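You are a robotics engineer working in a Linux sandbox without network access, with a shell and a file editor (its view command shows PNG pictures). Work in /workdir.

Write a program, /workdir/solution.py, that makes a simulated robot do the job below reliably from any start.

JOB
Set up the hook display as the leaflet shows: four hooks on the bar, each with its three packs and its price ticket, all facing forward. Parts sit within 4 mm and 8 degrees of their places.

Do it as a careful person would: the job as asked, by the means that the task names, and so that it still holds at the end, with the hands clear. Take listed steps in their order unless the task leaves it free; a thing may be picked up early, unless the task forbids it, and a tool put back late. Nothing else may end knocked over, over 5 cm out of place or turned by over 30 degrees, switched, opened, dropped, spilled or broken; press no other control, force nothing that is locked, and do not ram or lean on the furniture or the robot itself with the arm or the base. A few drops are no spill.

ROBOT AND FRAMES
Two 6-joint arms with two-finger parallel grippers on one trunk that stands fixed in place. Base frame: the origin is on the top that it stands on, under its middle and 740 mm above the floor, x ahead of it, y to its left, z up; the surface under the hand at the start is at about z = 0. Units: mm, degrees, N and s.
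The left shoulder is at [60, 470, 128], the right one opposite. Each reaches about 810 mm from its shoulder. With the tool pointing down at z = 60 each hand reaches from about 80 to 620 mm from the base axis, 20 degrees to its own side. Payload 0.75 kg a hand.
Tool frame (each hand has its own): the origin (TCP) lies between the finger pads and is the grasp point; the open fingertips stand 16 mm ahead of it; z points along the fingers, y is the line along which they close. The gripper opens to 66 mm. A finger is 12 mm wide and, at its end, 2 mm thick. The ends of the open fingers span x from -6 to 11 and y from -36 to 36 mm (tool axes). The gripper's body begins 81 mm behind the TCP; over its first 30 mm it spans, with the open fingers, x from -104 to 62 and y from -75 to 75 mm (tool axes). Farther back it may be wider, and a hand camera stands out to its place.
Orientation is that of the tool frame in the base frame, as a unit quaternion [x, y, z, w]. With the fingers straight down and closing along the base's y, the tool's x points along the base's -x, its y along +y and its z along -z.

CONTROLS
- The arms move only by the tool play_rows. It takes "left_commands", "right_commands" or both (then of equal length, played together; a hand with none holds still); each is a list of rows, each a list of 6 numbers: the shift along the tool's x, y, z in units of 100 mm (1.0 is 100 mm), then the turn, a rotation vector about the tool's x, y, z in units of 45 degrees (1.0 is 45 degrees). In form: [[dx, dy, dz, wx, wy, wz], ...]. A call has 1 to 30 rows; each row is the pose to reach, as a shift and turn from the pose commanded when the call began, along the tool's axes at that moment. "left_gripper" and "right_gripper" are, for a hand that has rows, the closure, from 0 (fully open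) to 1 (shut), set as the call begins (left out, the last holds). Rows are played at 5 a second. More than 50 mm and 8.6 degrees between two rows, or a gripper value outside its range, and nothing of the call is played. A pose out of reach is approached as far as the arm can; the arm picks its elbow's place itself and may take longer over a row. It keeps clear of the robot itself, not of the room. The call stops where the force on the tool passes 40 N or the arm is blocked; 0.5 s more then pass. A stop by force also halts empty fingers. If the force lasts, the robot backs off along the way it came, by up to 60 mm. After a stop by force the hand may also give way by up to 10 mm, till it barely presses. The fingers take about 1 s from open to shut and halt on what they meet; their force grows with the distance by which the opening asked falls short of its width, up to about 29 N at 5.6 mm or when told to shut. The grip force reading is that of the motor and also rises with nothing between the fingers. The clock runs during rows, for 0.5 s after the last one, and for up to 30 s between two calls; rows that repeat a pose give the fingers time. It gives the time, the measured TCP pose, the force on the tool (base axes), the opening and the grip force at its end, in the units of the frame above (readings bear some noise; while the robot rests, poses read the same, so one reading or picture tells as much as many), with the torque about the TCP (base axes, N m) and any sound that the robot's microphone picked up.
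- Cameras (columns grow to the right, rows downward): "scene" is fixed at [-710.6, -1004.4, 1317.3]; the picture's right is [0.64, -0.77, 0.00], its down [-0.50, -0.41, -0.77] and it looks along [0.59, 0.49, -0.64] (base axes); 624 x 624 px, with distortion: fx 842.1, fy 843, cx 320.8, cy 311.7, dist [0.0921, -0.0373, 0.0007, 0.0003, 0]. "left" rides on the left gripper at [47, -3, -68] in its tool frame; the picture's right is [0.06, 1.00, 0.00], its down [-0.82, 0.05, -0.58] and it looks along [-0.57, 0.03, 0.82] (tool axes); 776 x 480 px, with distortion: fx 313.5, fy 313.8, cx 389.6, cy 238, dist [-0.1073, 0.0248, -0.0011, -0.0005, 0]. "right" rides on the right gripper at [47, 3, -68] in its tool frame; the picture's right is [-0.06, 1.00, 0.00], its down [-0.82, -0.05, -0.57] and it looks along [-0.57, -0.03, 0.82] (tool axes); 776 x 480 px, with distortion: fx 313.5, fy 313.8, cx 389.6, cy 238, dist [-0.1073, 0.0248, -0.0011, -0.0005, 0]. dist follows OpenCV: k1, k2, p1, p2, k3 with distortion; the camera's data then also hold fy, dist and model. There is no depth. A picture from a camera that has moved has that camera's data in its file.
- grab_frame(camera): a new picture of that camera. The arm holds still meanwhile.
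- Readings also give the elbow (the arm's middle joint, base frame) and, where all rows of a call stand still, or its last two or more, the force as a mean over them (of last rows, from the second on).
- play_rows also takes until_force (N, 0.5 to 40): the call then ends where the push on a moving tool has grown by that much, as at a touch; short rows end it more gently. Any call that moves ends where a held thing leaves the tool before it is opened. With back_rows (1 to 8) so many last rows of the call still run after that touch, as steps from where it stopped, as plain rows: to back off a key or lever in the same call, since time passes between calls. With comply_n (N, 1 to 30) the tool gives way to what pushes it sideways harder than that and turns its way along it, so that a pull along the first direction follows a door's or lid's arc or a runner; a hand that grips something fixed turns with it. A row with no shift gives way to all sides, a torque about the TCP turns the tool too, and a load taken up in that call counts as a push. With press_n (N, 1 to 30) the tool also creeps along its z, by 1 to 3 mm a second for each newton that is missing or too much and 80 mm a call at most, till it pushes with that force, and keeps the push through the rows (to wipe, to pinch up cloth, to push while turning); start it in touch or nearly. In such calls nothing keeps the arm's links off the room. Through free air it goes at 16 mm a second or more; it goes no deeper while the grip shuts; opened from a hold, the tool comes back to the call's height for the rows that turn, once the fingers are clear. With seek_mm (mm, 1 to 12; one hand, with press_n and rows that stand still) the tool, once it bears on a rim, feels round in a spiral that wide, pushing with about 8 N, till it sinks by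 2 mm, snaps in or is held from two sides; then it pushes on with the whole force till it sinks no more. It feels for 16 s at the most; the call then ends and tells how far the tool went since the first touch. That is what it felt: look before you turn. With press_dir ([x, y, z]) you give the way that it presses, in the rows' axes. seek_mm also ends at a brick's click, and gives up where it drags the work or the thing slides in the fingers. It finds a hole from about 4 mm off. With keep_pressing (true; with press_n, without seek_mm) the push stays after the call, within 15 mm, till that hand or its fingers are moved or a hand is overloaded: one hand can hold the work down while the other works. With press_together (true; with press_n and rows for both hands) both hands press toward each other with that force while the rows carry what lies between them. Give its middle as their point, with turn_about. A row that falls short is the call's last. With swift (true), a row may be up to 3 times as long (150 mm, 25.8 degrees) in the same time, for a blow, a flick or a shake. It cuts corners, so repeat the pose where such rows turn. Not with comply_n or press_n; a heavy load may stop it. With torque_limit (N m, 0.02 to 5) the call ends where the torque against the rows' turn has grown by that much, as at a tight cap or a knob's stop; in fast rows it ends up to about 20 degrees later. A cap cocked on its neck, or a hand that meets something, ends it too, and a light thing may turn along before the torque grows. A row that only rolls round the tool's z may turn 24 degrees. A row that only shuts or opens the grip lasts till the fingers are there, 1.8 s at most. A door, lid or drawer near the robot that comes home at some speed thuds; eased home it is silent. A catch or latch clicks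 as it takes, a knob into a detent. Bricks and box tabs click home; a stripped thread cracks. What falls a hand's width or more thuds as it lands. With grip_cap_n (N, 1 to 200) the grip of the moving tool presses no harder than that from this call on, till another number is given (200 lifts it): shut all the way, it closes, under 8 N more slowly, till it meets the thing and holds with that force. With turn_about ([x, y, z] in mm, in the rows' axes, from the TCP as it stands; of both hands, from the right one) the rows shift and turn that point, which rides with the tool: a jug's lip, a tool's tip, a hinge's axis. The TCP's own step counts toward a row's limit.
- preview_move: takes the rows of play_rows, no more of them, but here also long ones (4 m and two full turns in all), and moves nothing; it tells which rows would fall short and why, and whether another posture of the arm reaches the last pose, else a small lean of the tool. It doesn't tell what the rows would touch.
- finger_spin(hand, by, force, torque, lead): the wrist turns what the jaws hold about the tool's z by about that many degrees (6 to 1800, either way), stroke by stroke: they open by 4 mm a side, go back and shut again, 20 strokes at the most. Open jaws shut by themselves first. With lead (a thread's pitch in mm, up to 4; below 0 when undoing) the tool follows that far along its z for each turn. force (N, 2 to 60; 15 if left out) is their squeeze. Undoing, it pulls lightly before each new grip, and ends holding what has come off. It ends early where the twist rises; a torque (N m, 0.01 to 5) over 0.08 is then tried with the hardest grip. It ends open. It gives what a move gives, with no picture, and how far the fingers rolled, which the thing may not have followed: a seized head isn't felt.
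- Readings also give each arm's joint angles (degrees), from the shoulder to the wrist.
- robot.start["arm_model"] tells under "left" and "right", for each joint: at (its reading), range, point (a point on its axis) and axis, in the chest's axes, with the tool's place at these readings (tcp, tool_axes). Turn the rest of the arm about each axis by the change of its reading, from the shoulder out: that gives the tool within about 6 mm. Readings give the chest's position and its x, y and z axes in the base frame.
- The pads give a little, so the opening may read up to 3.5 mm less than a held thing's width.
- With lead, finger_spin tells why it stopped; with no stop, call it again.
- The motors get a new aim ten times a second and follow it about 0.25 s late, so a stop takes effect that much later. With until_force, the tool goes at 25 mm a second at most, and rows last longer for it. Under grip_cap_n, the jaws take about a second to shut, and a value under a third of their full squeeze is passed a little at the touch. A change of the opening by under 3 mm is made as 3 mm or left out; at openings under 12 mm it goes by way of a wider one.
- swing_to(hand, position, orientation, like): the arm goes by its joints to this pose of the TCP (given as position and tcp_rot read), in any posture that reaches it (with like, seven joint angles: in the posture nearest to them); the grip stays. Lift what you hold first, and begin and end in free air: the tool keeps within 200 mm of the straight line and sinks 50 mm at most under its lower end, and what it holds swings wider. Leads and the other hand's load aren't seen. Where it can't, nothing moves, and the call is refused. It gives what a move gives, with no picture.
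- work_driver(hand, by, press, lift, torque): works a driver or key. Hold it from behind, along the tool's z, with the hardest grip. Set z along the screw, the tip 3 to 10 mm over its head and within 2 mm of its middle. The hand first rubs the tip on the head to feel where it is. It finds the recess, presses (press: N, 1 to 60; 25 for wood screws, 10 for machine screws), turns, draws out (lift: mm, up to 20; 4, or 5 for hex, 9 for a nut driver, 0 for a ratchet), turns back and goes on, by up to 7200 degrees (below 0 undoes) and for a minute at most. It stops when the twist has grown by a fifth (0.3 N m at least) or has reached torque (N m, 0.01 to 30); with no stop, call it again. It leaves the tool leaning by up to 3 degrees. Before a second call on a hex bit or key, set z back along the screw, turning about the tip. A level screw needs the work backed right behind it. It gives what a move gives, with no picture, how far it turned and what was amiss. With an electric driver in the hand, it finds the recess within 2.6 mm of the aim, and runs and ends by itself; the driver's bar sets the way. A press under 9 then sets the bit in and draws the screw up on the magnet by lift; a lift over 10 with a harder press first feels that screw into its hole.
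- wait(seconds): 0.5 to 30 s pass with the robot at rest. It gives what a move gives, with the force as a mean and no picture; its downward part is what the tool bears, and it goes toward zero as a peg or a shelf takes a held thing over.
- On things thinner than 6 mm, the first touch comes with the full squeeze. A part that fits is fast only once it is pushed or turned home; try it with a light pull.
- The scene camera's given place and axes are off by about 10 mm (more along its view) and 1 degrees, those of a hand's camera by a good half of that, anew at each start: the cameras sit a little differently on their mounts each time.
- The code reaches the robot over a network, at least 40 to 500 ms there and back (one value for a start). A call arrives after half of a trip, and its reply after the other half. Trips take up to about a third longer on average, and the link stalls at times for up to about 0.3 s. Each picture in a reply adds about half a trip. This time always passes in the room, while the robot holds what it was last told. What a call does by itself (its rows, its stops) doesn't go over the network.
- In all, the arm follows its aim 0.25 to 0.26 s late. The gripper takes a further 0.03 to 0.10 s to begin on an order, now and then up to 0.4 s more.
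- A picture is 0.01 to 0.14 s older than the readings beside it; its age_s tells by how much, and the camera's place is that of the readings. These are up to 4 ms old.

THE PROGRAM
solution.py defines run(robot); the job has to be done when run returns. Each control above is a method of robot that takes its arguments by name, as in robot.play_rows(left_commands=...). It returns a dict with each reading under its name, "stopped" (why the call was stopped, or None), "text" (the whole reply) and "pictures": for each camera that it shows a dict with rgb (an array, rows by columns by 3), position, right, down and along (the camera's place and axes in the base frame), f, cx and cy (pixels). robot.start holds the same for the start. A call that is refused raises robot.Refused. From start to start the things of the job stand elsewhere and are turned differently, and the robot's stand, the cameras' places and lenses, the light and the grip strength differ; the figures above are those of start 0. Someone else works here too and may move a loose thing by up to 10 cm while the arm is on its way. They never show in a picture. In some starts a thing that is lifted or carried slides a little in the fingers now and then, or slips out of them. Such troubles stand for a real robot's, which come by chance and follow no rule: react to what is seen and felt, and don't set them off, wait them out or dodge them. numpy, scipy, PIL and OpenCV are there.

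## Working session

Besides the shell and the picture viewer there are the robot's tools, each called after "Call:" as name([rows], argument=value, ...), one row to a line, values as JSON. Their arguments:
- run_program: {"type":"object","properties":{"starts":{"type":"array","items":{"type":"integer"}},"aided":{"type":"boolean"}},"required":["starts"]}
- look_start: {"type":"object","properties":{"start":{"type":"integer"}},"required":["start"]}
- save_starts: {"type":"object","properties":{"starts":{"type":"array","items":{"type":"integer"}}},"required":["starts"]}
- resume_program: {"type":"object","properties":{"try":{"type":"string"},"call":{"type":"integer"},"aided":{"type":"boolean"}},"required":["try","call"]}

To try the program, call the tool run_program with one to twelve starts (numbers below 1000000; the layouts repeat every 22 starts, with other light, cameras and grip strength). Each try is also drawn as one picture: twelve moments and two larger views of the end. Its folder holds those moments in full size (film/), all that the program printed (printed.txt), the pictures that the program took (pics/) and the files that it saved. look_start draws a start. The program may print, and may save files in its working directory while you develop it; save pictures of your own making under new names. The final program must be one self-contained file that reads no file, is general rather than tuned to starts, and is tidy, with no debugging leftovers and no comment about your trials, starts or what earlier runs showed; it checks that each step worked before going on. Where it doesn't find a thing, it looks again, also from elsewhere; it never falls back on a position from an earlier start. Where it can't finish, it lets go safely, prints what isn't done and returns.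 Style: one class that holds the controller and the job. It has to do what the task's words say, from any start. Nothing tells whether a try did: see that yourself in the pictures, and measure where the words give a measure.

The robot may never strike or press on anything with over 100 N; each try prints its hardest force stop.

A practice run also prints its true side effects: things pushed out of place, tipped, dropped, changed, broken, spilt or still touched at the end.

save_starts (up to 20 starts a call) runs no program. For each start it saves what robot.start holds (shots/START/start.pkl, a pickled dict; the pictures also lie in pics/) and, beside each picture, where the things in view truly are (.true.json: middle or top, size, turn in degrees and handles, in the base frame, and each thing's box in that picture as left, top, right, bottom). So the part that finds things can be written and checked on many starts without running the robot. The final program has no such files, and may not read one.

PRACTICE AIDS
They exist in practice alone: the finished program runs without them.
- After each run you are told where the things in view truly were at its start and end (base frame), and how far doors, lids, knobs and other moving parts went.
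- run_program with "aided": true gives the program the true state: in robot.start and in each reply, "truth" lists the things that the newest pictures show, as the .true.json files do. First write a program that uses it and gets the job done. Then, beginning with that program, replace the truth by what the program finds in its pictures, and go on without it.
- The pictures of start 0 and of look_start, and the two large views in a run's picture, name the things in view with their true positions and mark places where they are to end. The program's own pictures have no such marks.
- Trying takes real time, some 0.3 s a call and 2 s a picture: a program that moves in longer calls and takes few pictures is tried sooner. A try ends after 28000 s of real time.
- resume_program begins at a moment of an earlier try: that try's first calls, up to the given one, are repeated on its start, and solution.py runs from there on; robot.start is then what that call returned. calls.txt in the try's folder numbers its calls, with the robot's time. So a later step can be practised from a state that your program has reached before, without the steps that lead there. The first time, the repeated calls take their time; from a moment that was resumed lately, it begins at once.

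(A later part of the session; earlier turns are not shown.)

View /workdir/tmp/m.jpg

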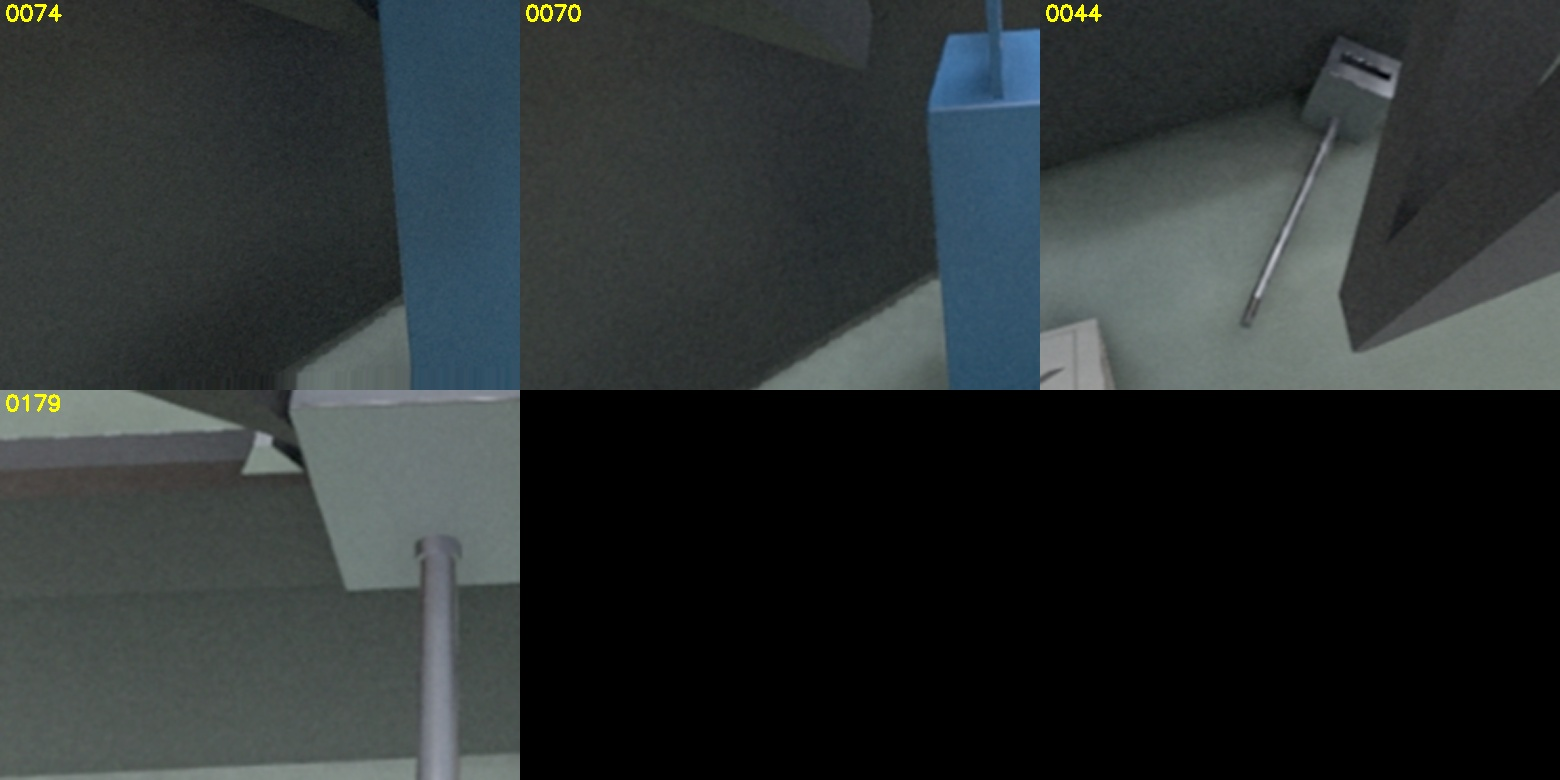

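```bash
cd /workdir && ls && wc -l src/*.py && cat dev/build.sh && cat dev/stub.py && cat dev/devjob.py
```

```text
__pycache__
core.py
crop.py
dev
old
pics
runs
shots
solution.py
src
src_v1
src_v2
src_v3
src_v4
src_v5
start0
tmp
   277 src/a_geometry.py
   182 src/b_arm.py
   380 src/b_things.py
   394 src/c_vision.py
   427 src/d_bench.py
   237 src/e_plan.py
   811 src/f_job.py
  2708 total
#!/bin/bash
cd /workdir; cat src/*.py > core.py
import sys; sys.path.insert(0,'/workdir/dev')
from devjob import *
def run(robot):
    j=Dev(robot); core.print=lambda *a: j.log(*a) if str(a[0]).startswith('Setback') else print(str(a[0])[:100])
    try: j.run()
    except Exception as e:
        j.log(traceback.format_exc()); print('crash',e)
import sys,os; sys.path.insert(0,'/workdir/dev'); sys.path.insert(0,'/workdir')
os.environ['OPENBLAS_NUM_THREADS']='1'
import core
from core import *
from cal import draw, grid
import pickle,time,io,traceback
cv2.setNumThreads(1)
np.set_printoptions(suppress=True,linewidth=220,precision=1)
CHAOS=np.random.default_rng(1); G={}; COUNT=collections.Counter(); CAP=dict(calls=1400,real=6600); T_START=time.time()
for k in [HOOKS,*PACKS.values(),*TICKETS.values()]:
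    G['k'+str(k)]=k; G['s'+str(k)]=k.shape
for n,v in list(vars(core).items()):
    if isinstance(v,Shape): G.setdefault('g'+n,v)
for n,(sh,*_) in FIXTURES.items(): G['f'+n]=sh
for n,sh in FINGERS.items(): G['F%d'%n]=sh
IDS={id(v):k for k,v in G.items()}
class P(pickle.Pickler):
    def persistent_id(s,o): return IDS.get(id(o))
class U(pickle.Unpickler):
    def persistent_load(s,k): return G[k]
def light(v):
    if v is None: return None
    v=copy.copy(v); v.rgb=v.smooth=v.paint=v.tint=v.valid=None; v._ridges={}; return v
def rest_of(part):
    for k,rest in enumerate(part.kind.rests):
        for twin in (part.pose, part.pose @ HALF_TURN)[:2 if part.kind.colour else 1]:
            if angle(rest[2, :3], twin[2, :3]) < 4.5 and abs(rest[2, 3] - twin[2, 3]) < 8: return k
Bench.rest_of=staticmethod(rest_of)
GAINS={}
def gains_of(run):
    import json
    for n in('left','right'):
        p=json.load(open(f'/workdir/runs/{run}/pics/000_{n}.json')); p['rgb']=cv2.imread(f'/workdir/runs/{run}/pics/000_{n}.png')[...,::-1]
        GAINS[n]=View(p).white_balance()
    return GAINS
def upgrade(s):
    s.bench.middle=X*(s.bench.origin[0]-215)
    for a in s.arms:
        a.limits=np.array([[-164,164],[-81.7,78.2],[15,155.7],[-164,164],[14,115],[-164,164.]])
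        vars(a).setdefault('gains',GAINS.get(a.name,1))
        vars(a).setdefault('away',getattr(s,'busy',None) is a)
    for x in s.bench.slots: vars(x).setdefault('adjustments',0); vars(x).setdefault('sightings',collections.deque(maxlen=5))
    vars(s).setdefault('knocks',0); s.bench.bounds=Bench(s.bench.origin,s.arms,s.dice).bounds
    for p in s.bench.parts:
        for k,v in vars(Part(p.kind,p.pose)).items(): vars(p).setdefault(k,v)
class Rob:
    """counts calls"""
    def __init__(s,r): s.r=r; s.start=r.start; s.n=0; s.last=r.start; s.t=0; s.truth=r.start.get('truth')
    def __getattr__(s,k):
        if k=='Refused': return s.r.Refused
        def f(**kw):
            if s.n>CAP['calls'] or time.time()-T_START>CAP['real']: raise SystemError('dev cap')
            rep=getattr(s.r,k)(**kw); s.n+=1; s.t=rep.get('t',s.t); s.last=rep
            if rep.get('truth'): s.truth=rep['truth']
            if s.n==3: open('keys.txt','w').write(repr({k:v for k,v in rep.items() if k not in ('pictures','truth')}))
            extra=[l for l in rep.get('text','').split('\n') if any(w in l.lower() for w in ('sound','thud','click','heard','short','stop','fell')) and 'stops so far' not in l]
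            if extra or rep.get('stopped'): open('log.txt','a').write(f'[{s.n} t{s.t:.0f}] REPLY {rep.get("stopped")} {extra}\n')
            return rep
        return f
class Dev(Job):
    def __init__(s,robot):
        Job.__init__(s,Rob(robot)); s.setup()
    def setup(s):
        s.f=open('log.txt','a'); s.t0=time.time(); os.makedirs('ov',exist_ok=True); os.makedirs('st',exist_ok=True)
    def log(s,*a):
        print(f'[{s.robot.n} t{s.robot.t:.0f} r{time.time()-s.t0:.0f} c{time.process_time():.0f}]',*a,file=s.f,flush=True)
    def state(s):
        views=[a.view for a in s.arms]
        for a in s.arms: a.view=light(a.view)
        b=io.BytesIO(); P(b).dump({k:v for k,v in vars(s).items() if k not in('robot','f','t0','pending')})
        for a,v in zip(s.arms,views): a.view=v
        return b.getvalue()
    def save(s,name): open(f'st/{name}.pkl','wb').write(s.state())
    @classmethod
    def load(c,data,robot=None,n=0):
        if isinstance(data,str): gains_of(data.split('/')[-3])
        s=c.__new__(c); vars(s).update(U(io.BytesIO(open(data,'rb').read() if isinstance(data,str) else data)).load())
        s.robot=robot
        if s.bench: upgrade(s)
        if robot is not None:
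            s.robot=Rob(robot); s.robot.n=n; s.setup()
        View.numbers=itertools.count(10000+n)
        return s
    def photograph(s,arm):
        st=s.state()
        v=Job.photograph(s,arm); pic=dict(s.robot.last['pictures'][arm.name])
        pic['rgb']=cv2.imencode('.png',np.ascontiguousarray(pic['rgb']))[1]
        pickle.dump((arm.name,pic,st,s.robot.last.get('truth')),open(f'st/look{s.robot.n:04d}.pkl','wb'))
        return v
    def look(s,arm):
        before=list(s.bench.parts); g=arm.grip.tool if arm.load else None; t=time.process_time(); op=s.other(arm).load and s.other(arm).load.pose
        v=Job.look(s,arm); B=s.bench
        msg=f'look {arm.name} {time.process_time()-t:.1f}s loc={int(v.located)} {difference(v.pose,v.anchor,v.pivot) if v.located else ""} unseen={B.unseen.sum():.0f}'
        if arm.load: msg+=f' inhand={difference(inverse(arm.grip.tool),inverse(g),g[:3,3])} w={arm.width}'
        o=s.other(arm)
        if o.load: msg+=f' watch={difference(o.load.pose,op,o.load.kind.point)} {o.load.seen==v.number}'
        for p in B.parts:
            if p not in before: msg+=f'\n     + {p.kind} {p.middle} rest={B.rest_of(p)} yaw={bearing(p.pose[:3,0]):.0f}'
        for p in before:
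            if p not in B.parts: msg+=f'\n     - {p.kind} {p.middle}'
        s.log(msg)
        bodies=B.things()[:4]+[p for p in B.parts if p is not arm.load]
        im=draw(v,bodies,gain=1.3)
        if arm.load:
            w=copy.copy(v); w.pose=arm.tool@arm.mount; w.riders=v.riders[:3]; im=draw(w,[arm.load],im=im)
        cv2.putText(im,str(s.robot.n),(8,24),0,.8,(0,255,255),2)
        cv2.imwrite(f'ov/{s.robot.n:04d}.jpg',im,[1,88])
        return v
    def settle(s,arm,tool,within,point=(0,0,0)):
        n=s.robot.n; m0=difference(tool,arm.tool,point)
        m=Job.settle(s,arm,tool,within,point)
        s.log(f'  settle({within}) {m0} -> {difference(tool,arm.tool,point)} in {s.robot.n-n}'); return m
    def carry(s,arm,way,within=None):
        m=Job.carry(s,arm,way,within)
        s.log(f'  carry to {way[-1][:3,3]} miss {m} F={np.array(s.robot.last.get(arm.name+"_contact_force",0))}'); return m
    def lower(s,arm,at,rise):
        m=Job.lower(s,arm,at,rise)
        s.log(f'  lower to {at[:3,3]} +{rise} miss {s.align(arm,at@pose(Z*rise))} F={np.array(s.robot.last.get(arm.name+"_contact_force",0))}'); return m
    def correct(s,slot):
        s.log('CORRECT',slot.name,slot.error()); p=slot.part; Job.correct(s,slot)
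        s.log('  CORRECTED',slot.name,slot.filled and slot.error(),s.true_of(p))
    drops={}
    def follow(s,arm,path,touching=False):
        k=arm.load and arm.load.kind.name
        if k and len(path)>9 and s.drops.get(k,0)>0 and not s.other(arm).load and CHAOS.random()<s.odds and getattr(s,'going',0):
            n=CHAOS.integers(2,len(path)); s.drops[k]-=1; Job.follow(s,arm,path[:n],True)
            s.log('INJECTED DROP MOVE',arm.load.kind,arm.load.middle-s.bench.origin)
            for g in (0,1): s.note(s.robot.play_rows(**{arm.name+'_commands':[[0]*6]*2,arm.name+'_gripper':g}))
            s.check_load(arm); path=path[n:]
        Job.follow(s,arm,path,touching)
    def go(s,arm,goal):
        s.going=1
        try: Job.go(s,arm,goal)
        finally: s.going=0
    def finish(s):
        Job.finish(s)
        for x in s.bench.slots: s.log('FINAL',x.name,x.filled and x.error(),x.done)
    def next_move(s,slots):
        t=time.process_time(); m=Job.next_move(s,slots)
        if m is None:
            s.log('NO MOVE for',[x.name for x in slots],'missing',list(map(str,s.bench.missing()))); COUNT['nomove']+=1
            if COUNT['nomove']>1: raise SystemError('dev cap')
        else:
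            st=m.stations[0]
            s.log(f'MOVE {m.arm.name} {m.part.kind} {m.part.middle} -> {st.slot.name if st.slot else st.way[-1][:3,3]}{" HANDOVER" if st.taking else ""} cost {m.cost:.1f} approach {m.grip.tool[:3,2].round(1)} closing {m.grip.tool[:3,1].round(1)} plan {time.process_time()-t:.1f}s')
        return m
    def take(s,arm,part,grip):
        Job.take(s,arm,part,grip); s.log('  took',part.kind,'w',arm.width); s.save(f'{s.robot.n:04d}')
    def put(s,arm,station):
        p=arm.load; Job.put(s,arm,station)
        if station.taking: return
        s.log('  PUT',p.kind,p.middle,'err',difference(p.pose,p.slot.nominal if p.slot else station.way[-1],p.shape.middle),'seen',p.seen==arm.view.number,s.true_of(p))
    def true_of(s,p):
        T=s.robot.last.get('truth')
        if not T: return ''
        t=min(T,key=lambda t:np.linalg.norm(t['centre']-p.middle)); return f"| true {t['name']} {t['centre']} yaw {t['yaw']} tilt {t.get('tilt')}"
    def advance(s):
        s.save(f'{s.robot.n:04d}')
        try: return Job.advance(s)
        except Setback as e:
            s.log('SETBACK',e); COUNT[str(e)]+='slipped' not in str(e)
            if COUNT[str(e)]>4 or sum(COUNT.values())>12: raise SystemError('dev cap')
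            raise
    def get_ready(s):
        ok=Job.get_ready(s); s.log('ready',ok,s.bench and s.bench.origin,[difference(a.mount,a.stated_mount) for a in s.arms]); return ok
```

```bash
cd /workdir && cat src/f_job.py | head -c 29000
```

```text
# ------------------------------------------------------------------------------------------ job

class Setback(Exception):
    """A step did not work out; the job goes on from what is seen then."""


class Job:
    """The controller of both arms, and the job that it does with them."""

    def __init__(self, robot):
        self.robot = robot
        self.dice = np.random.default_rng(0)
        self.arms = [Arm(name, robot.start) for name in ('left', 'right')]
        self.bench = None
        self.knocks = 0  # moves that were stopped by force

    def other(self, arm):
        return self.arms[arm is self.arms[0]]

    # ---------------------------------------------------------------------------------- motion

    def play(self, arm, poses, **options):
        """Commands some poses, one a row."""
        for k in range(0, len(poses), 20):
            batch = poses[k:k + 20]
            rows = [[*p[:3, 3] / 100, *turn_of(p) / 45] for p in inverse(arm.aim) @ batch]
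            try:
                reply = self.robot.play_rows(**{arm.name + '_commands': rows}, **options)
            except self.robot.Refused as refusal:
                raise Setback(f'a move of the {arm.name} arm was refused') from refusal
            arm.aim, stop = batch[-1], reply['stopped']
            self.note(reply)
            if stop or 'out of reach' in reply['text']:
                for each in self.arms if stop else [arm]:
                    each.lose_aim()
                self.knocks += bool(stop) and 'left the tool' not in stop
                self.check_load(arm)
                raise Setback(f'the {arm.name} arm {"was stopped" if stop else "fell short"}')
        self.check_load(arm)

    def note(self, reply):
        for arm in self.arms:
            arm.note(reply)
            if arm.load:
                arm.load.pose = arm.tool @ inverse(arm.grip.tool)

    def check_load(self, arm):
        """Notices when the load has slipped out of the fingers, or nearly so."""
        part = arm.load
        if part and arm.width < arm.grip.least:
            self.note(self.robot.wait(seconds=1.5))
            if arm.width > 0.6:
                arm.grip = arm.grip.slid(arm.width)
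                self.look(arm)
                raise Setback(f'a {part.kind} slid in the {arm.name} hand')
            arm.load = None
            self.bench.forget(part)
            self.set_fingers(arm, arm.grip.opening)
            raise Setback(f'a {part.kind} slipped out of the {arm.name} hand')

    def follow(self, arm, path, touching=False):
        """Leads the joints through some angles, making up for their sag and friction."""
        ways, turned, poses = np.zeros(6), arm.angles, [arm.aim]
        for joints in path:
            ways = np.where(abs(joints - turned) > 0.08, np.sign(joints - turned), ways)
            turned = np.where((joints - turned) * ways > 0, joints, turned)
            last, goal = poses[-1], arm.command(joints, ways)
            step = difference(goal, last)
            count = int(max(np.linalg.norm(step[:3]) / 48, np.linalg.norm(step[3:]) / 8.4)) + 1
            poses += [between(last, goal, (k + 1) / count) for k in range(count)]
        self.play(arm, poses[1:])
        if np.linalg.norm(difference(arm.frames(path[-1])[5], arm.read)) > 25:
            arm.lose_aim()
            raise Setback(f'the {arm.name} arm is not where it was sent')
        if not touching:
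            arm.learn_lag(ways)

    @staticmethod
    def eased(rows):
        """Shares of a move that takes so many rows at full speed, begun and ended gently."""
        steps = np.r_[0.4, np.ones(int(rows)), 0.4]
        return np.cumsum(steps) / steps.sum()

    def swing(self, arm, waypoints):
        """Goes from one set of joint angles to the next; at half the pace once it has knocked into something."""
        path, a, pace = [], arm.angles, np.array([42, 7.8]) / (2 if self.knocks else 1)
        for b in waypoints:
            tools = [arm.frames(a + (b - a) * share)[5] for share in np.linspace(0, 1, 6)]
            steps = np.array([difference(p, q) for p, q in zip(tools, tools[1:])]).reshape(-1, 2, 3)
            path += [a + (b - a) * share for share in self.eased(5 * (np.linalg.norm(steps, axis=2) / pace).max())]
            a = b
        self.follow(arm, path)

    def go(self, arm, goal):
        """Goes to some joint angles by a clear route."""
        room = Room(self.bench.obstacles() + self.other(arm).bodies())
        waypoints = None if goal is None else route(arm, arm.angles, goal, room, self.dice)
        if waypoints is None:
            raise Setback(f'the {arm.name} arm finds no clear route')
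        arm.away = True
        self.swing(arm, waypoints)
        arm.away = goal is not arm.parked

    def travel(self, arm, goal):
        """The same, with the other arm out of the way unless that holds something."""
        other = self.other(arm)
        if other.away and not other.load:
            self.go(other, other.parked)
        self.go(arm, goal)

    def glide(self, arm, tools, pace=14, touching=False):
        """Moves the tool along straight lines, by so many mm a row."""
        path, a = [], arm.read
        for b in map(arm.reading_for, tools):
            rows = np.linalg.norm(difference(b, a) * [1, 1, 1, 3, 3, 3]) / pace
            path += [arm.joints(between(a, b, share)) for share in self.eased(rows)]
            a = b
        self.follow(arm, path, touching)

    def settle(self, arm, tool, within, point=(0, 0, 0)):
        """Brings a point of the tool to within some mm of its place, along each base axis. Every joint
        that is moved stops a little off its aim, so only those that matter are. Returns the miss."""
        weights = np.r_[np.ones(3) / within, np.ones(3) * 0.5]
        for attempt in range(12):
            miss = difference(tool, arm.tool, point)
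            if np.linalg.norm(miss * weights) < 0.9 + attempt / 10 or attempt == (11 if np.linalg.norm(miss) < 5 else 3):
                break
            levers = leverage(arm.read[:3, :3] @ point) @ arm.levers(arm.angles)[0] * weights[:, None]
            choices = []
            for used in list(itertools.product((0, 1), repeat=6))[1:]:
                step = np.linalg.solve((levers * used).T @ (levers * used) + np.eye(6) * 0.02,
                                       (levers * used).T @ (miss * weights))
                choices.append((np.sum((levers @ step - miss * weights) ** 2) + np.sum((0.12 * levers * used) ** 2)
                                + 9 * np.sum((abs(step) < 0.09) * used), step))
            self.follow(arm, [arm.angles + min(choices, key=lambda choice: choice[0])[1]])
        return difference(tool, arm.tool, point)[:3]

    def set_fingers(self, arm, width, squeeze=200):
        self.play(arm, [arm.aim], grip_cap_n=squeeze, **{arm.name + '_gripper': 1 - width / 66})

    # --------------------------------------------------------------------------------- looking

    def photograph(self, arm):
        view = View(self.robot.grab_frame(camera=arm.name)['pictures'][arm.name], arm.gains)
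        arm.read, arm.view = view.pose @ inverse(arm.stated_mount), view
        view.riders = arm.riders()
        return view

    def look(self, arm):
        """Takes a picture and learns what it can from it."""
        view = self.photograph(arm)
        if arm.load:
            self.bench.find_in_hand(view, arm)
            view.riders.append((arm.load.shape, inverse(arm.grip.tool @ arm.mount)))
        view.pose = arm.tool @ arm.mount
        self.bench.study(view, arm)
        if arm.load:
            arm.load.pose = arm.tool @ inverse(arm.grip.tool)
        return view

    def find_camera(self, arm):
        """Measures the camera's place on the hand from how it sees the fingers. Returns whether that worked."""
        view, tips = self.photograph(arm), [Body(*finger) for finger in fingers(arm.width)]
        view.riders = []
        for attempt in range(30):
            view.pose = shifted(arm.stated_mount, self.dice.normal(size=3) * min(3 * attempt, 9))
            view.loosen([8, 8, 8, 0.4, 0.4, 0.4], arm.stated_mount)
            if [hunt(view, view, tips) for _ in range(2)][-1] > 0.95:
                arm.mount = view.pose
                return True
        return False

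    def get_ready(self):
        """Measures each camera's place with the fingers held before the wall, then finds the stand."""
        for arm in self.arms:
            self.swing(arm, [arm.parked])
            for tilt in (65, 75, 55):
                self.swing(arm, [arm.joints(pose((390, arm.side * 330, 340), pointing(0, tilt)))])
                if self.find_camera(arm):
                    break
            self.swing(arm, [arm.parked])
        for (x, y, heading), arm in itertools.product(((190, 210, -40), (160, 90, -15), (250, 330, -65)), self.arms):
            self.swing(arm, [arm.joints(pose((x, arm.side * y, 330), pointing(arm.side * heading, 8)))])
            view = self.photograph(arm)
            view.pose = arm.tool @ arm.mount
            origin = Bench.find_stand(view, arm.tool[:3, 3])
            if origin is not None:
                self.bench, arm.away = Bench(origin, self.arms, self.dice), True
                self.bench.study(view, arm)
                return True
            self.swing(arm, [arm.parked])
        return False

    def outlooks(self, arm, points, heading=180, tilts=(-25, 30), ranges=(230, 420)):
        """Some poses of the tool, within reach, in which its camera is aimed at these points."""
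        tools = []
        for target in self.dice.choice(points, 600):
            axes = pointing(self.dice.uniform(-heading, heading), self.dice.uniform(*tilts))
            ray = axes @ unit(np.array([self.dice.uniform(-0.7, -0.1), self.dice.uniform(-0.3, 0.3), 1]))
            tool = pose(target - ray * self.dice.uniform(*ranges) - axes @ arm.mount[:3, 3], axes)
            if HEADROOM + 25 < tool[2, 3] < 400 and len(tools) < 50 and arm.slack(arm.joints(tool)) > 4:
                tools.append(tool)
        return tools

    def vantage(self, choices, points, then=None):
        """Of some tool poses for each arm, the arm and the joint angles that give the best view of
        some points, for the least travel to there and on to where the arm is to go then."""
        holders = [body for arm in self.arms if arm.load for body in arm.bodies()]
        bodies, options = self.bench.things() + holders, []
        for arm, tools in choices.items():
            view = copy.copy(arm.view)
            view.riders = arm.riders()
            for tool in tools:
                view.pose, joints = tool @ arm.mount, arm.joints(tool)
                effort = travel_length(arm.angles, joints) + 700 * self.other(arm).away
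                if then is not None:
                    effort += 3 * travel_length(joints, then)
                options.append((self.bench.coverage(view, points, bodies).mean() / (1500 + effort), arm, tool))
        room, holder = Room(self.bench.obstacles()), Room(holders)
        for gain, arm, tool in sorted(options, key=lambda option: -option[0]):
            joints = arm.reach(tool)
            if gain > 0 and joints is not None:
                placed = arm.laden(joints)
                if height(placed) == HEADROOM and room.clear(placed, 18) and holder.clear(placed, 60):
                    return arm, joints
        return None, None

    def survey(self):
        """Looks about till every part is found and has been seen well, or looking brings no more."""
        bench = self.bench
        for count in range(36):
            unsure, missing = [part for part in bench.parts if part.unsure], bench.missing()
            points = [bench.cells] + [part.surroundings() for part in unsure]
            if count % 3 == 2 and any(kind.name == 'ticket' for kind in missing):
                points += [apply(at, Z * 35) for at in bench.sockets()] * 6
            weights, points = bench.unseen * bool(missing), np.vstack(points)
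            if not unsure and weights.sum() < 2:
                break
            weights = np.r_[weights, [4] * (len(points) - len(weights))]
            points = self.dice.choice(points, 300, p=weights / weights.sum())
            unread = next((part for part in unsure if part.trusted), None)
            choices = {arm: [tool for tool in self.outlooks(arm, points) if not unread or unread.shows_face(tool @ arm.mount)]
                       for arm in self.arms}
            arm, joints = self.vantage(choices, points)
            if arm is None:
                break
            self.travel(arm, joints)
            view = self.look(arm)
            for part in unsure:
                telling = not part.trusted or part.shows_face(view.pose)
                part.looks += bench.coverage(view, part.middle[None], [])[0] * telling + 0.15
            bench.unseen *= 0.95

    # -------------------------------------------------------------------------------- planning

    def source(self, part, bodies=None):
        bodies = self.bench.obstacles(part) if bodies is None else bodies
        for arm in self.arms:
            if arm.load is part:
                return Station(part.shape, [part.pose], bodies + arm.bodies()[1:])
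        return Station(part.shape, way_up(part, bodies), bodies)

    def target(self, slot, part):
        return Station(part.shape, slot.way(), self.bench.obstacles(part), slot, slot.failures)

    def pickups(self, part, bodies=None):
        """The ways to get hold of a part, as the beginnings of moves."""
        for arm in self.arms:
            if arm.load is part:
                return [Move(0, arm, part, arm.grip, ())]
        source = self.source(part, bodies)
        return [Move(grip.cost + 0.6 * self.other(arm).away + part.failures + part.misgiving(grip), arm, part, grip,
                     (source,)) for arm in self.arms for grip in part.kind.grips + part.grips if source.way]

    def awkwardness(self, part, bodies):
        """What it costs to get hold of a part among some bodies."""
        move = cheapest(self.pickups(part, bodies), 5)
        return move.cost - part.failures if move else np.inf

    def examine(self, part):
        """Searches for further grips if the usual ones leave little room at a part."""
        for bodies, bearable in ((self.bench.lasting(part), 3.5), (self.bench.obstacles(part), 9)):
            source = self.source(part, bodies)
            if source.way and part.searches < 6 and self.awkwardness(part, bodies) > bearable + 3 * bool(part.grips):
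                part.searches += 1
                for arm in self.arms:
                    part.grips += source.improvise(arm, part.kind.holds, self.dice)
                return

    def delivery(self, parts, slots, bearable=np.inf):
        """The best move that takes one of the parts straight to one of the slots, unless it is too awkward."""
        moves = []
        for part in parts:
            pickups = [move for move in self.pickups(part) if move.grip.cost < FIRM]
            for target in (self.target(slot, part) for slot in slots if slot.kind is part.kind):
                moves += [move._replace(cost=move.cost + target.cost, stations=(target,) + move.stations)
                          for move in pickups]
        move = cheapest(moves)
        return move if move and move.cost < bearable + 2 * move.part.moves else None

    def spots(self, part, rest, avoid):
        """Free places on the table where a part could rest in a given way. They are clear of the
        display, unless the part is due and so will not stay."""
        bench = self.bench
        passing = avoid is None and any(slot.kind is part.kind for slot in self.due())
        bodies = bench.obstacles(part) + [bench.display] * (not passing)
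        room, spots = Room(bodies), []
        cells = bench.cells[(bench.cells[:, 0] > 70) & (bench.cells[:, 0] < bench.origin[0] - 60)
                            & (abs(bench.cells[:, 1]) < 600)]
        if avoid is not None:
            cells = cells[np.linalg.norm((cells - avoid)[:, :2], axis=1) > 190]
        odds = 1 + 4 * (abs(cells[:, 1]) < 150)
        for space in (48, 32, 20):
            for cell in self.dice.choice(cells, 900, p=odds / odds.sum()):
                at = pose(rotation=turn(Z * self.dice.uniform(-180, 180) * self.dice.choice([0.2, 1]))) @ rest
                at = shifted(at, (cell - apply(at, part.shape.middle)) * [1, 1, 0])
                if len(spots) < 120 and room.clear([(part.shape, shifted(at, Z * 50))], space) and \
                        all(body is None for _, body in room.gaps([(part.shape, at)], 0.65 * space)):
                    hindering = gap(part.shape, at, DISPLAY, bench.display.pose, 48) < 48
                    if passing or not hindering:
                        spots.append(Station(part.shape, [shifted(at, Z * 40), at], bodies, None,
                                             (48 - space) / 14 + hindering))
            if len(spots) > 80:
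                break
        return spots

    def goals(self, part, most):
        """Some arms and grips, as moves, with which a part could be fitted once its turn has come."""
        bench, goals = self.bench, []
        slots = [slot for slot in bench.slots if slot.kind is part.kind and not slot.filled]
        for slot, arm in itertools.product(slots if part.kind is HOOKS else slots[:1], self.arms):
            target = Station(part.shape, slot.way(), bench.lasting(part))
            goals += itertools.islice(feasible([Move(grip.cost, arm, part, grip, (target,)) for grip in part.kind.firm]), most)
        return goals

    def relays(self, part, avoid=None):
        """Yields moves that put a part down elsewhere, the best first, each with whether the part
        could be taken to a slot from there."""
        goals, pickups = self.goals(part, 6), self.pickups(part)
        for rest in part.kind.rests[:4]:
            suited = [move for move in pickups if lowest([(HAND, rest @ move.grip.tool)]) > 8]
            by_arm = [feasible([move for move in suited if move.arm is arm]) for arm in self.arms]
            spots, tried = None, set()
            while len(tried) < 16 and (firsts := [move for moves in by_arm for move in itertools.islice(moves, 10)]):
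                spots, moves = self.spots(part, rest, avoid) if spots is None else spots, []
                for spot in spots:
                    onward = min((goal.cost + spot.strain(goal.arm, goal.grip) for goal in goals), default=np.inf)
                    far = np.linalg.norm((spot.way[-1] - part.pose)[:2, 3]) / 700
                    aside = np.linalg.norm((spot.way[-1][:3, 3] - self.bench.middle)[:2]) / 150
                    moves += [move._replace(cost=move.cost + spot.cost + far + min(onward, 8 + aside), stations=(spot,))
                              for move in firsts if spot not in tried]
                for move in feasible(moves, 400, tried):
                    tried.add(move.stations[0])
                    yield move, any(feasible([goal._replace(stations=move.stations) for goal in goals]))
            if tried:
                return

    def relay(self, part, avoid=None, makeshift=True):
        """The best of those moves from which the part can go on; else, as a makeshift, the best."""
        first = None
        for move, leads_on in self.relays(part, avoid):
            if leads_on:
                return move
            first = first or move
        return first if makeshift else None

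    def meeting(self, giving, taking):
        """A move that begins as one does and leads to a place in the air where another can take over."""
        def rate(at):
            place = Station(shape, [at], [])
            return sum(place.strain(move.arm, move.grip) + (at[2] @ move.grip.tool[:, 2] + 1) ** 2
                       for move in (giving, taking))

        shape, bodies = giving.part.shape, self.bench.obstacles(giving.part)
        poses = [pose(self.bench.middle + self.dice.uniform((-50, -60, 190), (20, 60, 280)), axes)
                 for axes in Rotation.random(1500, rng=self.dice).as_matrix()]
        for at in sorted(poses, key=rate)[:12]:
            cost = rate(at)
            for one, other in itertools.permutations((giving, taking)):
                links = [Body(*link) for link in other.arm.links(at @ other.grip.tool, other.grip.width)]
                cost += Station(shape, [at], bodies + links).access(one.arm, one.grip)[0]
            if cost < 2.5:
                return giving._replace(cost=giving.cost + cost, stations=(Station(shape, [at], bodies, taking=taking),))
        return None

    def handover(self, part):
        """A move that passes a part to the other hand, which can then fit it, or else pass it back."""
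        def returns():
            for arm, grip in itertools.product(self.arms, part.kind.firm):
                goal = next((goal for goal in goals if goal.arm is not arm and grip.suits(goal.grip)), None)
                if goal:
                    yield Move(grip.cost + goal.cost, arm, part, grip, ())

        pickups, goals = self.pickups(part), sorted(self.goals(part, 60), key=lambda move: move.cost)
        givings = [move for arm in self.arms
                   for move in itertools.islice(feasible([move for move in pickups if move.arm is arm]), 60)]
        for takings in (goals, returns()) if givings else ():
            pairs = sorted(((giving, taking) for taking in takings for giving in givings if giving.arm is not taking.arm),
                           key=lambda pair: pair[0].cost + 1.5 * pair[1].cost)
            for pair in itertools.islice((pair for pair in pairs[:6000] if pair[0].grip.suits(pair[1].grip)), 20):
                if move := self.meeting(*pair):
                    return move
        return None

    def clear_middle(self, part):
        """A move that makes room for a part where both hands can reach it."""
        def distance(other):
            return np.linalg.norm((other.middle - self.bench.middle)[:2])

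        others = [p for p in self.bench.loose() if p is not part and p.slot is None and p.moves < 4 and distance(p) < 150]
        if any(feasible(self.pickups(part))):
            return next(filter(None, (self.relay(p, self.bench.middle) for p in sorted(others, key=distance))), None)
        return None

    def unblock(self, part):
        """A move that clears away a neighbour which keeps the hand from a part."""
        def choices(*gone):
            return len(list(itertools.islice(feasible(self.pickups(part, self.bench.obstacles(part, *gone))), 6)))

        neighbours = sorted((p for p in self.bench.loose() if p is not part and p.kind.name != 'ticket' and p.moves < 4),
                            key=lambda p: np.linalg.norm(p.middle - part.middle))[:4]
        now = choices()
        if choices(*neighbours) > now:
            for count in (1, 2, 3, 4):
                for gone in itertools.combinations(neighbours, count):
                    if choices(*gone) > now:
                        move = next(filter(None, (self.relay(p, part.middle) for p in gone)), None)
                        if move:
                            return move
        return None

    def in_the_way(self, part):
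        """Whether a loose part would hinder the display, or be hard to reach once that is full."""
        bench = self.bench
        if part.kind.name == 'ticket' or part.failures > 5:
            return False
        distance = gap(part.shape, part.pose, DISPLAY, bench.display.pose, 150)
        if distance < 42:
            return True
        if not part.reachable and (distance < 150 or part.middle[0] > bench.origin[0]):
            part.reachable = not part.grips and self.awkwardness(part, bench.fixed + bench.bounds + [bench.display]) < 3.5
            return not part.reachable and not any(slot.filled for slot in bench.steps[1])
        return False

    def due(self):
        """The empty slots of the leaflet's first unfinished step."""
        for step in self.bench.steps:
            slots = [slot for slot in step if slot.failures < 6 and self.bench.is_open(slot)]
            if slots:
                return slots
        return []

    def next_move(self, slots):
        """What hinders is cleared away first; then the parts that are due go to their slots."""
        held = [arm.load for arm in self.arms if arm.load]
        loose = [part for part in self.bench.loose() if part.moves < 7 and not held]
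        hindering = sorted(filter(self.in_the_way, loose), key=lambda part: (part.failures, -part.middle[2]))
        wanted = sorted((part for part in held or loose if any(slot.kind is part.kind for slot in slots)),
                        key=lambda part: part.failures + part.moves)
        deliver = functools.partial(self.delivery, slots=slots)
        deliver_well = functools.partial(deliver, bearable=4.5)
        pass_on = functools.partial(self.relay, makeshift=False)
        direct = ((deliver_well, [wanted]), (pass_on, [part for part in wanted if part.kind.name != 'ticket']),
                  (self.handover, [part for part in wanted if len(part.snags) < 4 or not held]), (deliver, [wanted]))
        for planner, parts in (*direct, (self.relay, held)) if held else (
                (self.examine, hindering), (deliver_well, [hindering] * (len(hindering) == 1)),
                (self.relay, hindering), (self.unblock, hindering), *direct,
                (self.examine, wanted), (self.unblock, wanted),
                (self.relay, [part for part in wanted if not part.moves or part.pose[2, 2] < 0.9]),
                (self.clear_middle, wanted), (self.relay, wanted)):
            move = next(filter(None, map(planner, parts)), None)
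            if move:
                return move
        return None

    # -------------------------------------------------------------------------------- handling

    def approach(self, arm, part, grip, tool):
        """The grip, the part's way up and the hand's way in, for the part as it was last seen. A grip
        that was searched for keeps the tool turned as it was, or is searched for afresh."""
        if part not in self.bench.parts:
            raise Setback(f'a {part.kind} is not where it was')
        source = self.source(part)
        if source.way is None:
            raise Setback(f'a {part.kind} is caught')
        if grip.hold:
            grip = grip.hold.grip(grip.shares, (inverse(part.pose) @ tool)[:3, :3])
            for step in (1, 1, 2, 1):
                if source.rate(arm, grip) + 0.1 * grip.skew < 8:
                    grip = source.polish(arm, grip, step, self.dice)[1]
        outside = source.way_in(arm, grip)
        if outside is None:
            raise Setback(f'the hand no longer fits at a {part.kind}')
        return grip, source.way, outside

    def take(self, arm, part, grip):
        """Looks at a part from afar and from near, grips it and lifts it."""
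        grip, way, outside = self.approach(arm, part, grip, part.pose @ grip.tool)
        near, giver, slot = arm.reach(outside), self.other(arm), part.slot
        tools = [shifted(outside, Z * up - outside[:3, 2] * back) for back in (20, 50, 80, 110, 140) for up in (0, 40)]
        tools += [arm.frames(near - [0, back, 0, 0, 0, 0])[5] for back in (10, 16)]
        tools += self.outlooks(arm, part.surroundings(), tilts=(-25, 60 if giver.load else 30))
        if abs(arm.width - 66) > 3:
            self.set_fingers(arm, 66)
        _, joints = self.vantage({arm: tools}, part.surroundings(), near)
        if joints is not None:
            self.travel(arm, joints)
            self.look(arm)
        for _ in range(3):
            grip, way, outside = self.approach(arm, part, grip, outside)
            if abs(arm.width - grip.opening) > 3:
                self.set_fingers(arm, grip.opening)
            self.travel(arm, arm.reach(outside))
            before, part.nearest = part.pose, np.inf
            view = self.look(arm)
            grip, way, outside = self.approach(arm, part, grip, outside)
            if part.seen == view.number and np.linalg.norm(difference(part.pose, before)) < 7:
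                break
        else:
            if not giver.load:
                self.bench.forget(part)
            raise Setback(f'a {part.kind} does not show clearly')
        self.grasp(arm, part, grip, outside)
        if giver.load:
            self.let_go(giver, Station(part.shape, way, self.bench.obstacles() + arm.bodies()[1:]))
        else:
            self.lift(arm, way, slot)
        self.look(arm)

    def lift(self, arm, way, slot):
        """Draws the load free along its way up. One that does not come along is left where it was."""
        part, tools = arm.load, [shifted(arm.tool, (at - way[-1])[:3, 3]) for at in way[::-1]]
        try:
            self.glide(arm, tools[1:])
            if np.linalg.norm(difference(tools[-1], arm.tool)) > 15:
                raise Setback(f'a {par
```

```bash
cd /workdir && cat src/f_job.py | tail -c +28500
```

```text
bstacles() + arm.bodies()[1:]))
        else:
            self.lift(arm, way, slot)
        self.look(arm)

    def lift(self, arm, way, slot):
        """Draws the load free along its way up. One that does not come along is left where it was."""
        part, tools = arm.load, [shifted(arm.tool, (at - way[-1])[:3, 3]) for at in way[::-1]]
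        try:
            self.glide(arm, tools[1:])
            if np.linalg.norm(difference(tools[-1], arm.tool)) > 15:
                raise Setback(f'a {part.kind} is held fast')
        except Setback:
            if arm.load:
                self.glide(arm, tools[:1], touching=True)
                self.let_go(arm, Station(part.shape, way[-1:], self.bench.obstacles(), slot))
                part.moves += 1
            raise

    def grasp(self, arm, part, grip, outside):
        """Goes in from a pose outside and closes the fingers on a part. Fingertips that are to be
        near the table are set down on it."""
        tool = part.pose @ grip.tool
        above = shifted(tool, Z * max(3 - lowest(hand(tool, grip.opening)), 0))
        self.glide(arm, [outside, above] if np.linalg.norm(difference(outside, arm.tool)) > 4 else [above])
        if np.linalg.norm(self.settle(arm, above, 1.6)) < 5:
            if above[2, 3] > tool[2, 3]:
                self.glide(arm, [between(above, tool, 1.8)], 3, True)
            self.set_fingers(arm, 0, part.kind.squeeze(grip))
        if not grip.least < arm.width < grip.width + 2.5:
            self.set_fingers(arm, grip.opening)
            self.glide(arm, [outside])
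            part.question()
            self.look(arm)
            raise Setback(f'the fingers missed a {part.kind}')
        arm.load, arm.grip = part, grip.closed(inverse(arm.tool) @ tool, arm.width)
        if part.slot:
            part.slot.part, part.slot = None, None

    def let_go(self, arm, station):
        """Opens the fingers and draws the hand back."""
        part, grip = arm.load, copy.copy(arm.grip)
        outside, tool = station.way_in(arm, grip), station.way[-1] @ grip.tool
        arm.load = None
        part.leave(station.slot)
        self.set_fingers(arm, grip.opening, part.kind.squeeze(grip))
        self.glide(arm, [shifted(arm.tool, -28 * tool[:3, 2] if outside is None else (outside - tool)[:3, 3])])

    def keep_watch(self, arm):
        """Brings the other hand to where its camera faces this one's load."""
        watcher, part = self.other(arm), arm.load
        self.set_fingers(watcher, 66)
        points = apply(part.pose, part.kind.skin[part.kind.normals[:, 0] < -0.9][::6] * 1.3 - X * 2)
        tools = [tool for _ in range(5) for tool in self.outlooks(watcher, points, 50, (20, 80), (190, 340))
                 if part.shows_face(tool @ watcher.mount, 0.6)]
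        joints = self.vantage({watcher: tools}, points)[1]
        if joints is not None:
            self.go(watcher, joints)

    def find_load(self, arm):
        """Whether the pictures show just how the load is held. For a ticket, that takes the other hand's camera."""
        part, watcher, view = arm.load, self.other(arm), self.look(arm)
        for attempt in range(4 if part.kind.name == 'ticket' else 0):
            if attempt or not watcher.away:
                self.keep_watch(arm)
            view = self.look(watcher)
            if part.seen == view.number:
                break
        return part.seen == view.number

    def reassess(self, arm, station):
        """Looks at the load and at where it is to go. Returns that station as it is then known."""
        part, slot = arm.load, station.slot
        if slot is None:
            self.look(arm)
        elif not self.find_load(arm):
            arm.grip = arm.grip.slid(arm.width)
            raise Setback(f'the {part.kind} does not show in the hand')
        station = Station(part.shape, slot.way() if slot else station.way, self.bench.obstacles(), slot)
        free = self.bench.is_open(slot) if slot else station.rooms[0].clear([(part.shape, station.way[0])], 10)
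        if not free or station.way_in(arm, arm.grip) is None:
            raise Setback(f'the {part.kind} cannot be put down as it is held')
        return station

    def put(self, arm, station):
        """Brings the load to a slot, a spot or the other hand, lets go of it there and looks at it."""
        part, slot, taking = arm.load, station.slot, station.taking
        self.travel(arm, arm.reach(station.way[0] @ arm.grip.tool))
        for _ in range(4):
            station = self.reassess(arm, station)
            miss = np.linalg.norm(difference(station.way[0], part.pose, part.shape.middle))
            if miss < 6:
                break
            if miss < 15:
                self.carry(arm, station.way[:1])
            else:
                self.travel(arm, arm.reach(station.way[0] @ arm.grip.tool))
        if taking:
            self.take(taking.arm, part, taking.grip)
            return
        if slot:
            self.mount(arm, slot)
        else:
            self.set_down(arm, station.way[-1])
        self.let_go(arm, station)
        self.look(arm)

    def carry(self, arm, way, within=None):
        """Moves the load through some poses of its own. Returns by how much it misses the last."""
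        if np.linalg.norm(difference(way[0], arm.load.pose)[3:]) > 25:
            raise Setback(f'the {arm.load.kind} has turned in the hand')
        self.glide(arm, [at @ arm.grip.tool for at in way], 10)
        return self.align(arm, way[-1], within)

    def align(self, arm, at, within=None):
        """By how much the load misses a pose, after it was brought to within some mm of it."""
        tool, point = at @ arm.grip.tool, apply(inverse(arm.grip.tool), arm.load.kind.point)
        return difference(tool, arm.tool, point)[:3] if within is None else self.settle(arm, tool, within, point)

    def lower(self, arm, at, rise):
        """Moves the load slowly to some mm above a pose. Returns how much higher it stays."""
        self.glide(arm, [at @ pose(Z * rise) @ arm.grip.tool], 3, True)
        return -self.align(arm, at @ pose(Z * rise))[2]

    def set_down(self, arm, at):
        """Sets the load on the table."""
        self.carry(arm, [shifted(at, Z * 6)], 2.5)
        self.lower(arm, shifted(at, Z * -1.5), 0)
        arm.load.pose = pose(arm.load.pose[:3, 3] * [1, 1, 0] + at[:3, 3] * Z, at[:3, :3])

    def mount(self, arm, slot):
        """Fits the load into a slot, or else backs out along the way it came."""
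        part = arm.load
        try:
            {'hook': self.seat, 'pack': self.thread, 'ticket': self.insert}[part.kind.name](arm, slot)
        except Setback:
            if arm.load:
                way = slot.way()
                far = np.linalg.norm(np.array(way + [part.pose])[:, :3, 3] - way[-1][:3, 3], axis=1)
                back = way[max(np.sum(far > far[-1]) - 1, 0)::-1]
                self.carry(arm, [pose(at[:3, 3], part.pose[:3, :3]) for at in back], 3)
            raise

    def seat(self, arm, slot):
        """Lowers a hook into its notch on the bar."""
        way = slot.way()
        for _ in range(4):
            self.carry(arm, way[1:2], 2)
            self.look(arm)
            self.align(arm, way[1], (1, 0.8, 3))
            if self.lower(arm, way[2], 8) < 4:
                self.fine_tune(arm, slot)
                self.look(arm)
                if arm.load.pose[2, 3] < way[2][2, 3] + 2.5:
                    return
        raise Setback('a hook does not go onto the bar')

    def thread(self, arm, slot):
        """Slides a pack along the prong to its place."""
        way = slot.way()
        self.align(arm, way[0], (4, 1.5, 1.5))
        for stage in (way[1:3], way[3:4]):
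            if np.linalg.norm(self.carry(arm, stage)) > 6:
                raise Setback('a pack does not go onto the prong')
        self.look(arm)
        self.fine_tune(arm, slot)

    def fine_tune(self, arm, slot):
        """Brings a hook to the very middle of its notch, or a pack to its very place along the prong."""
        end = slot.way()[-1]
        if slot.kind is HOOKS:
            self.carry(arm, [shifted(end, Z * 3)], (3, 0.5, 3))
            self.lower(arm, end, -1.5)
        else:
            self.carry(arm, [end], (0.5, 1.8, 1.5))

    def insert(self, arm, slot):
        """Sticks a ticket into its hook. It taps about till the stem sinks in, while the other hand watches."""
        target = self.target(slot, arm.load)
        for tap in range(24):
            self.carry(arm, slot.way()[1:2])
            if tap % 3 == 0:
                self.reassess(arm, target)
            end = slot.way()[-1] @ pose(self.dice.normal(size=3) * (1, 1.3, 0) * min(tap / 12, 0.9))
            if np.linalg.norm(self.carry(arm, [end @ pose(Z * 16)], (0.8, 0.8, 2))) > 5:
                break
            if all(self.lower(arm, end, rise) < stuck for rise, stuck in ((9, 2), (5, 3), (-1, 6))):
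                if self.find_load(arm) and np.linalg.norm(self.align(arm, slot.way()[-1])) < 5:
                    return
        raise Setback('a ticket does not go into its hook')

    def correct(self, slot):
        """Takes hold of a part that sits too far off its place, and sets it right. Packs on the
        same prong give way to the fingers. A ticket is drawn out, to be stuck in anew."""
        part = slot.part
        slot.adjustments += 1
        if part.kind.name == 'ticket':
            if move := cheapest(self.pickups(part)):
                self.take(move.arm, part, move.grip)
            return
        mates = [other for other in self.bench.parts if other.placed and other.kind is part.kind and slot.hook]
        station = Station(part.shape, [part.pose], self.bench.obstacles(part, *mates), slot)
        move = cheapest([Move(grip.cost + travel_length(arm.angles, arm.joints(part.pose @ grip.tool)) / 100,
                              arm, part, grip, (station,)) for arm in self.arms for grip in part.kind.firm])
        if move:
            arm, outside = move.arm, station.way_in(move.arm, move.grip)
            self.set_fingers(arm, move.grip.opening)
            self.travel(arm, arm.reach(outside))
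            part.nearest = np.inf
            self.look(arm)
            if slot.filled and slot.astray(self.bench.covered(slot)):
                self.grasp(arm, part, move.grip, outside)
                try:
                    self.carry(arm, [shifted(part.pose, Z * 3)])
                    self.look(arm)
                    self.fine_tune(arm, slot)
                finally:
                    if arm.load:
                        self.let_go(arm, station)
                self.look(arm)

    # ------------------------------------------------------------------------------------ work

    def advance(self):
        """Makes one move toward the finished display. False once there is none left to make."""
        bench = self.bench
        if not any(arm.load for arm in self.arms):
            self.survey()
            for slot in bench.astray():
                self.correct(slot)
                return True
        slots = self.due()
        if not slots:
            return False
        move = self.next_move(slots)
        if move is None:
            for slot in slots:
                slot.failures += 2
            bench.unseen[:] = 1
            return True
        station = move.stations[0]
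        try:
            if not move.arm.load:
                self.take(move.arm, move.part, move.grip)
            if station.way_in(move.arm, copy.copy(move.arm.grip)) is not None:
                self.put(move.arm, station)
        except Setback:
            (station.slot if move.arm.load and station.slot else move.part).failures += 1
            move.part.snags.append(move.grip)
            raise
        return True

    def work(self):
        for _ in range(120):
            try:
                if self.knocks > 3 or not self.advance():
                    break
            except Setback as setback:
                print(f'Setback: {setback}.')

    def finish(self):
        """Puts down what is still held, gets the hands clear and tells how things stand."""
        for arm in sorted(self.arms, key=lambda arm: not arm.load) * 3:
            try:
                if arm.load and (move := self.relay(arm.load)):
                    self.put(arm, move.stations[0])
                if arm.away:
                    self.go(arm, arm.parked)
            except Setback as setback:
                print(f'Setback: {setback}.')
        undone = [slot.name for slot in self.bench.slots if not slot.done]
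        print('Not done: ' + ', '.join(undone) + '.' if undone else 'The display is set up.')

    def run(self):
        if not self.get_ready():
            print('Not done: the stand is nowhere to be seen.')
            return
        self.work()
        self.bench.doubt_all()
        self.work()
        self.finish()


def run(robot):
    Job(robot).run()
```

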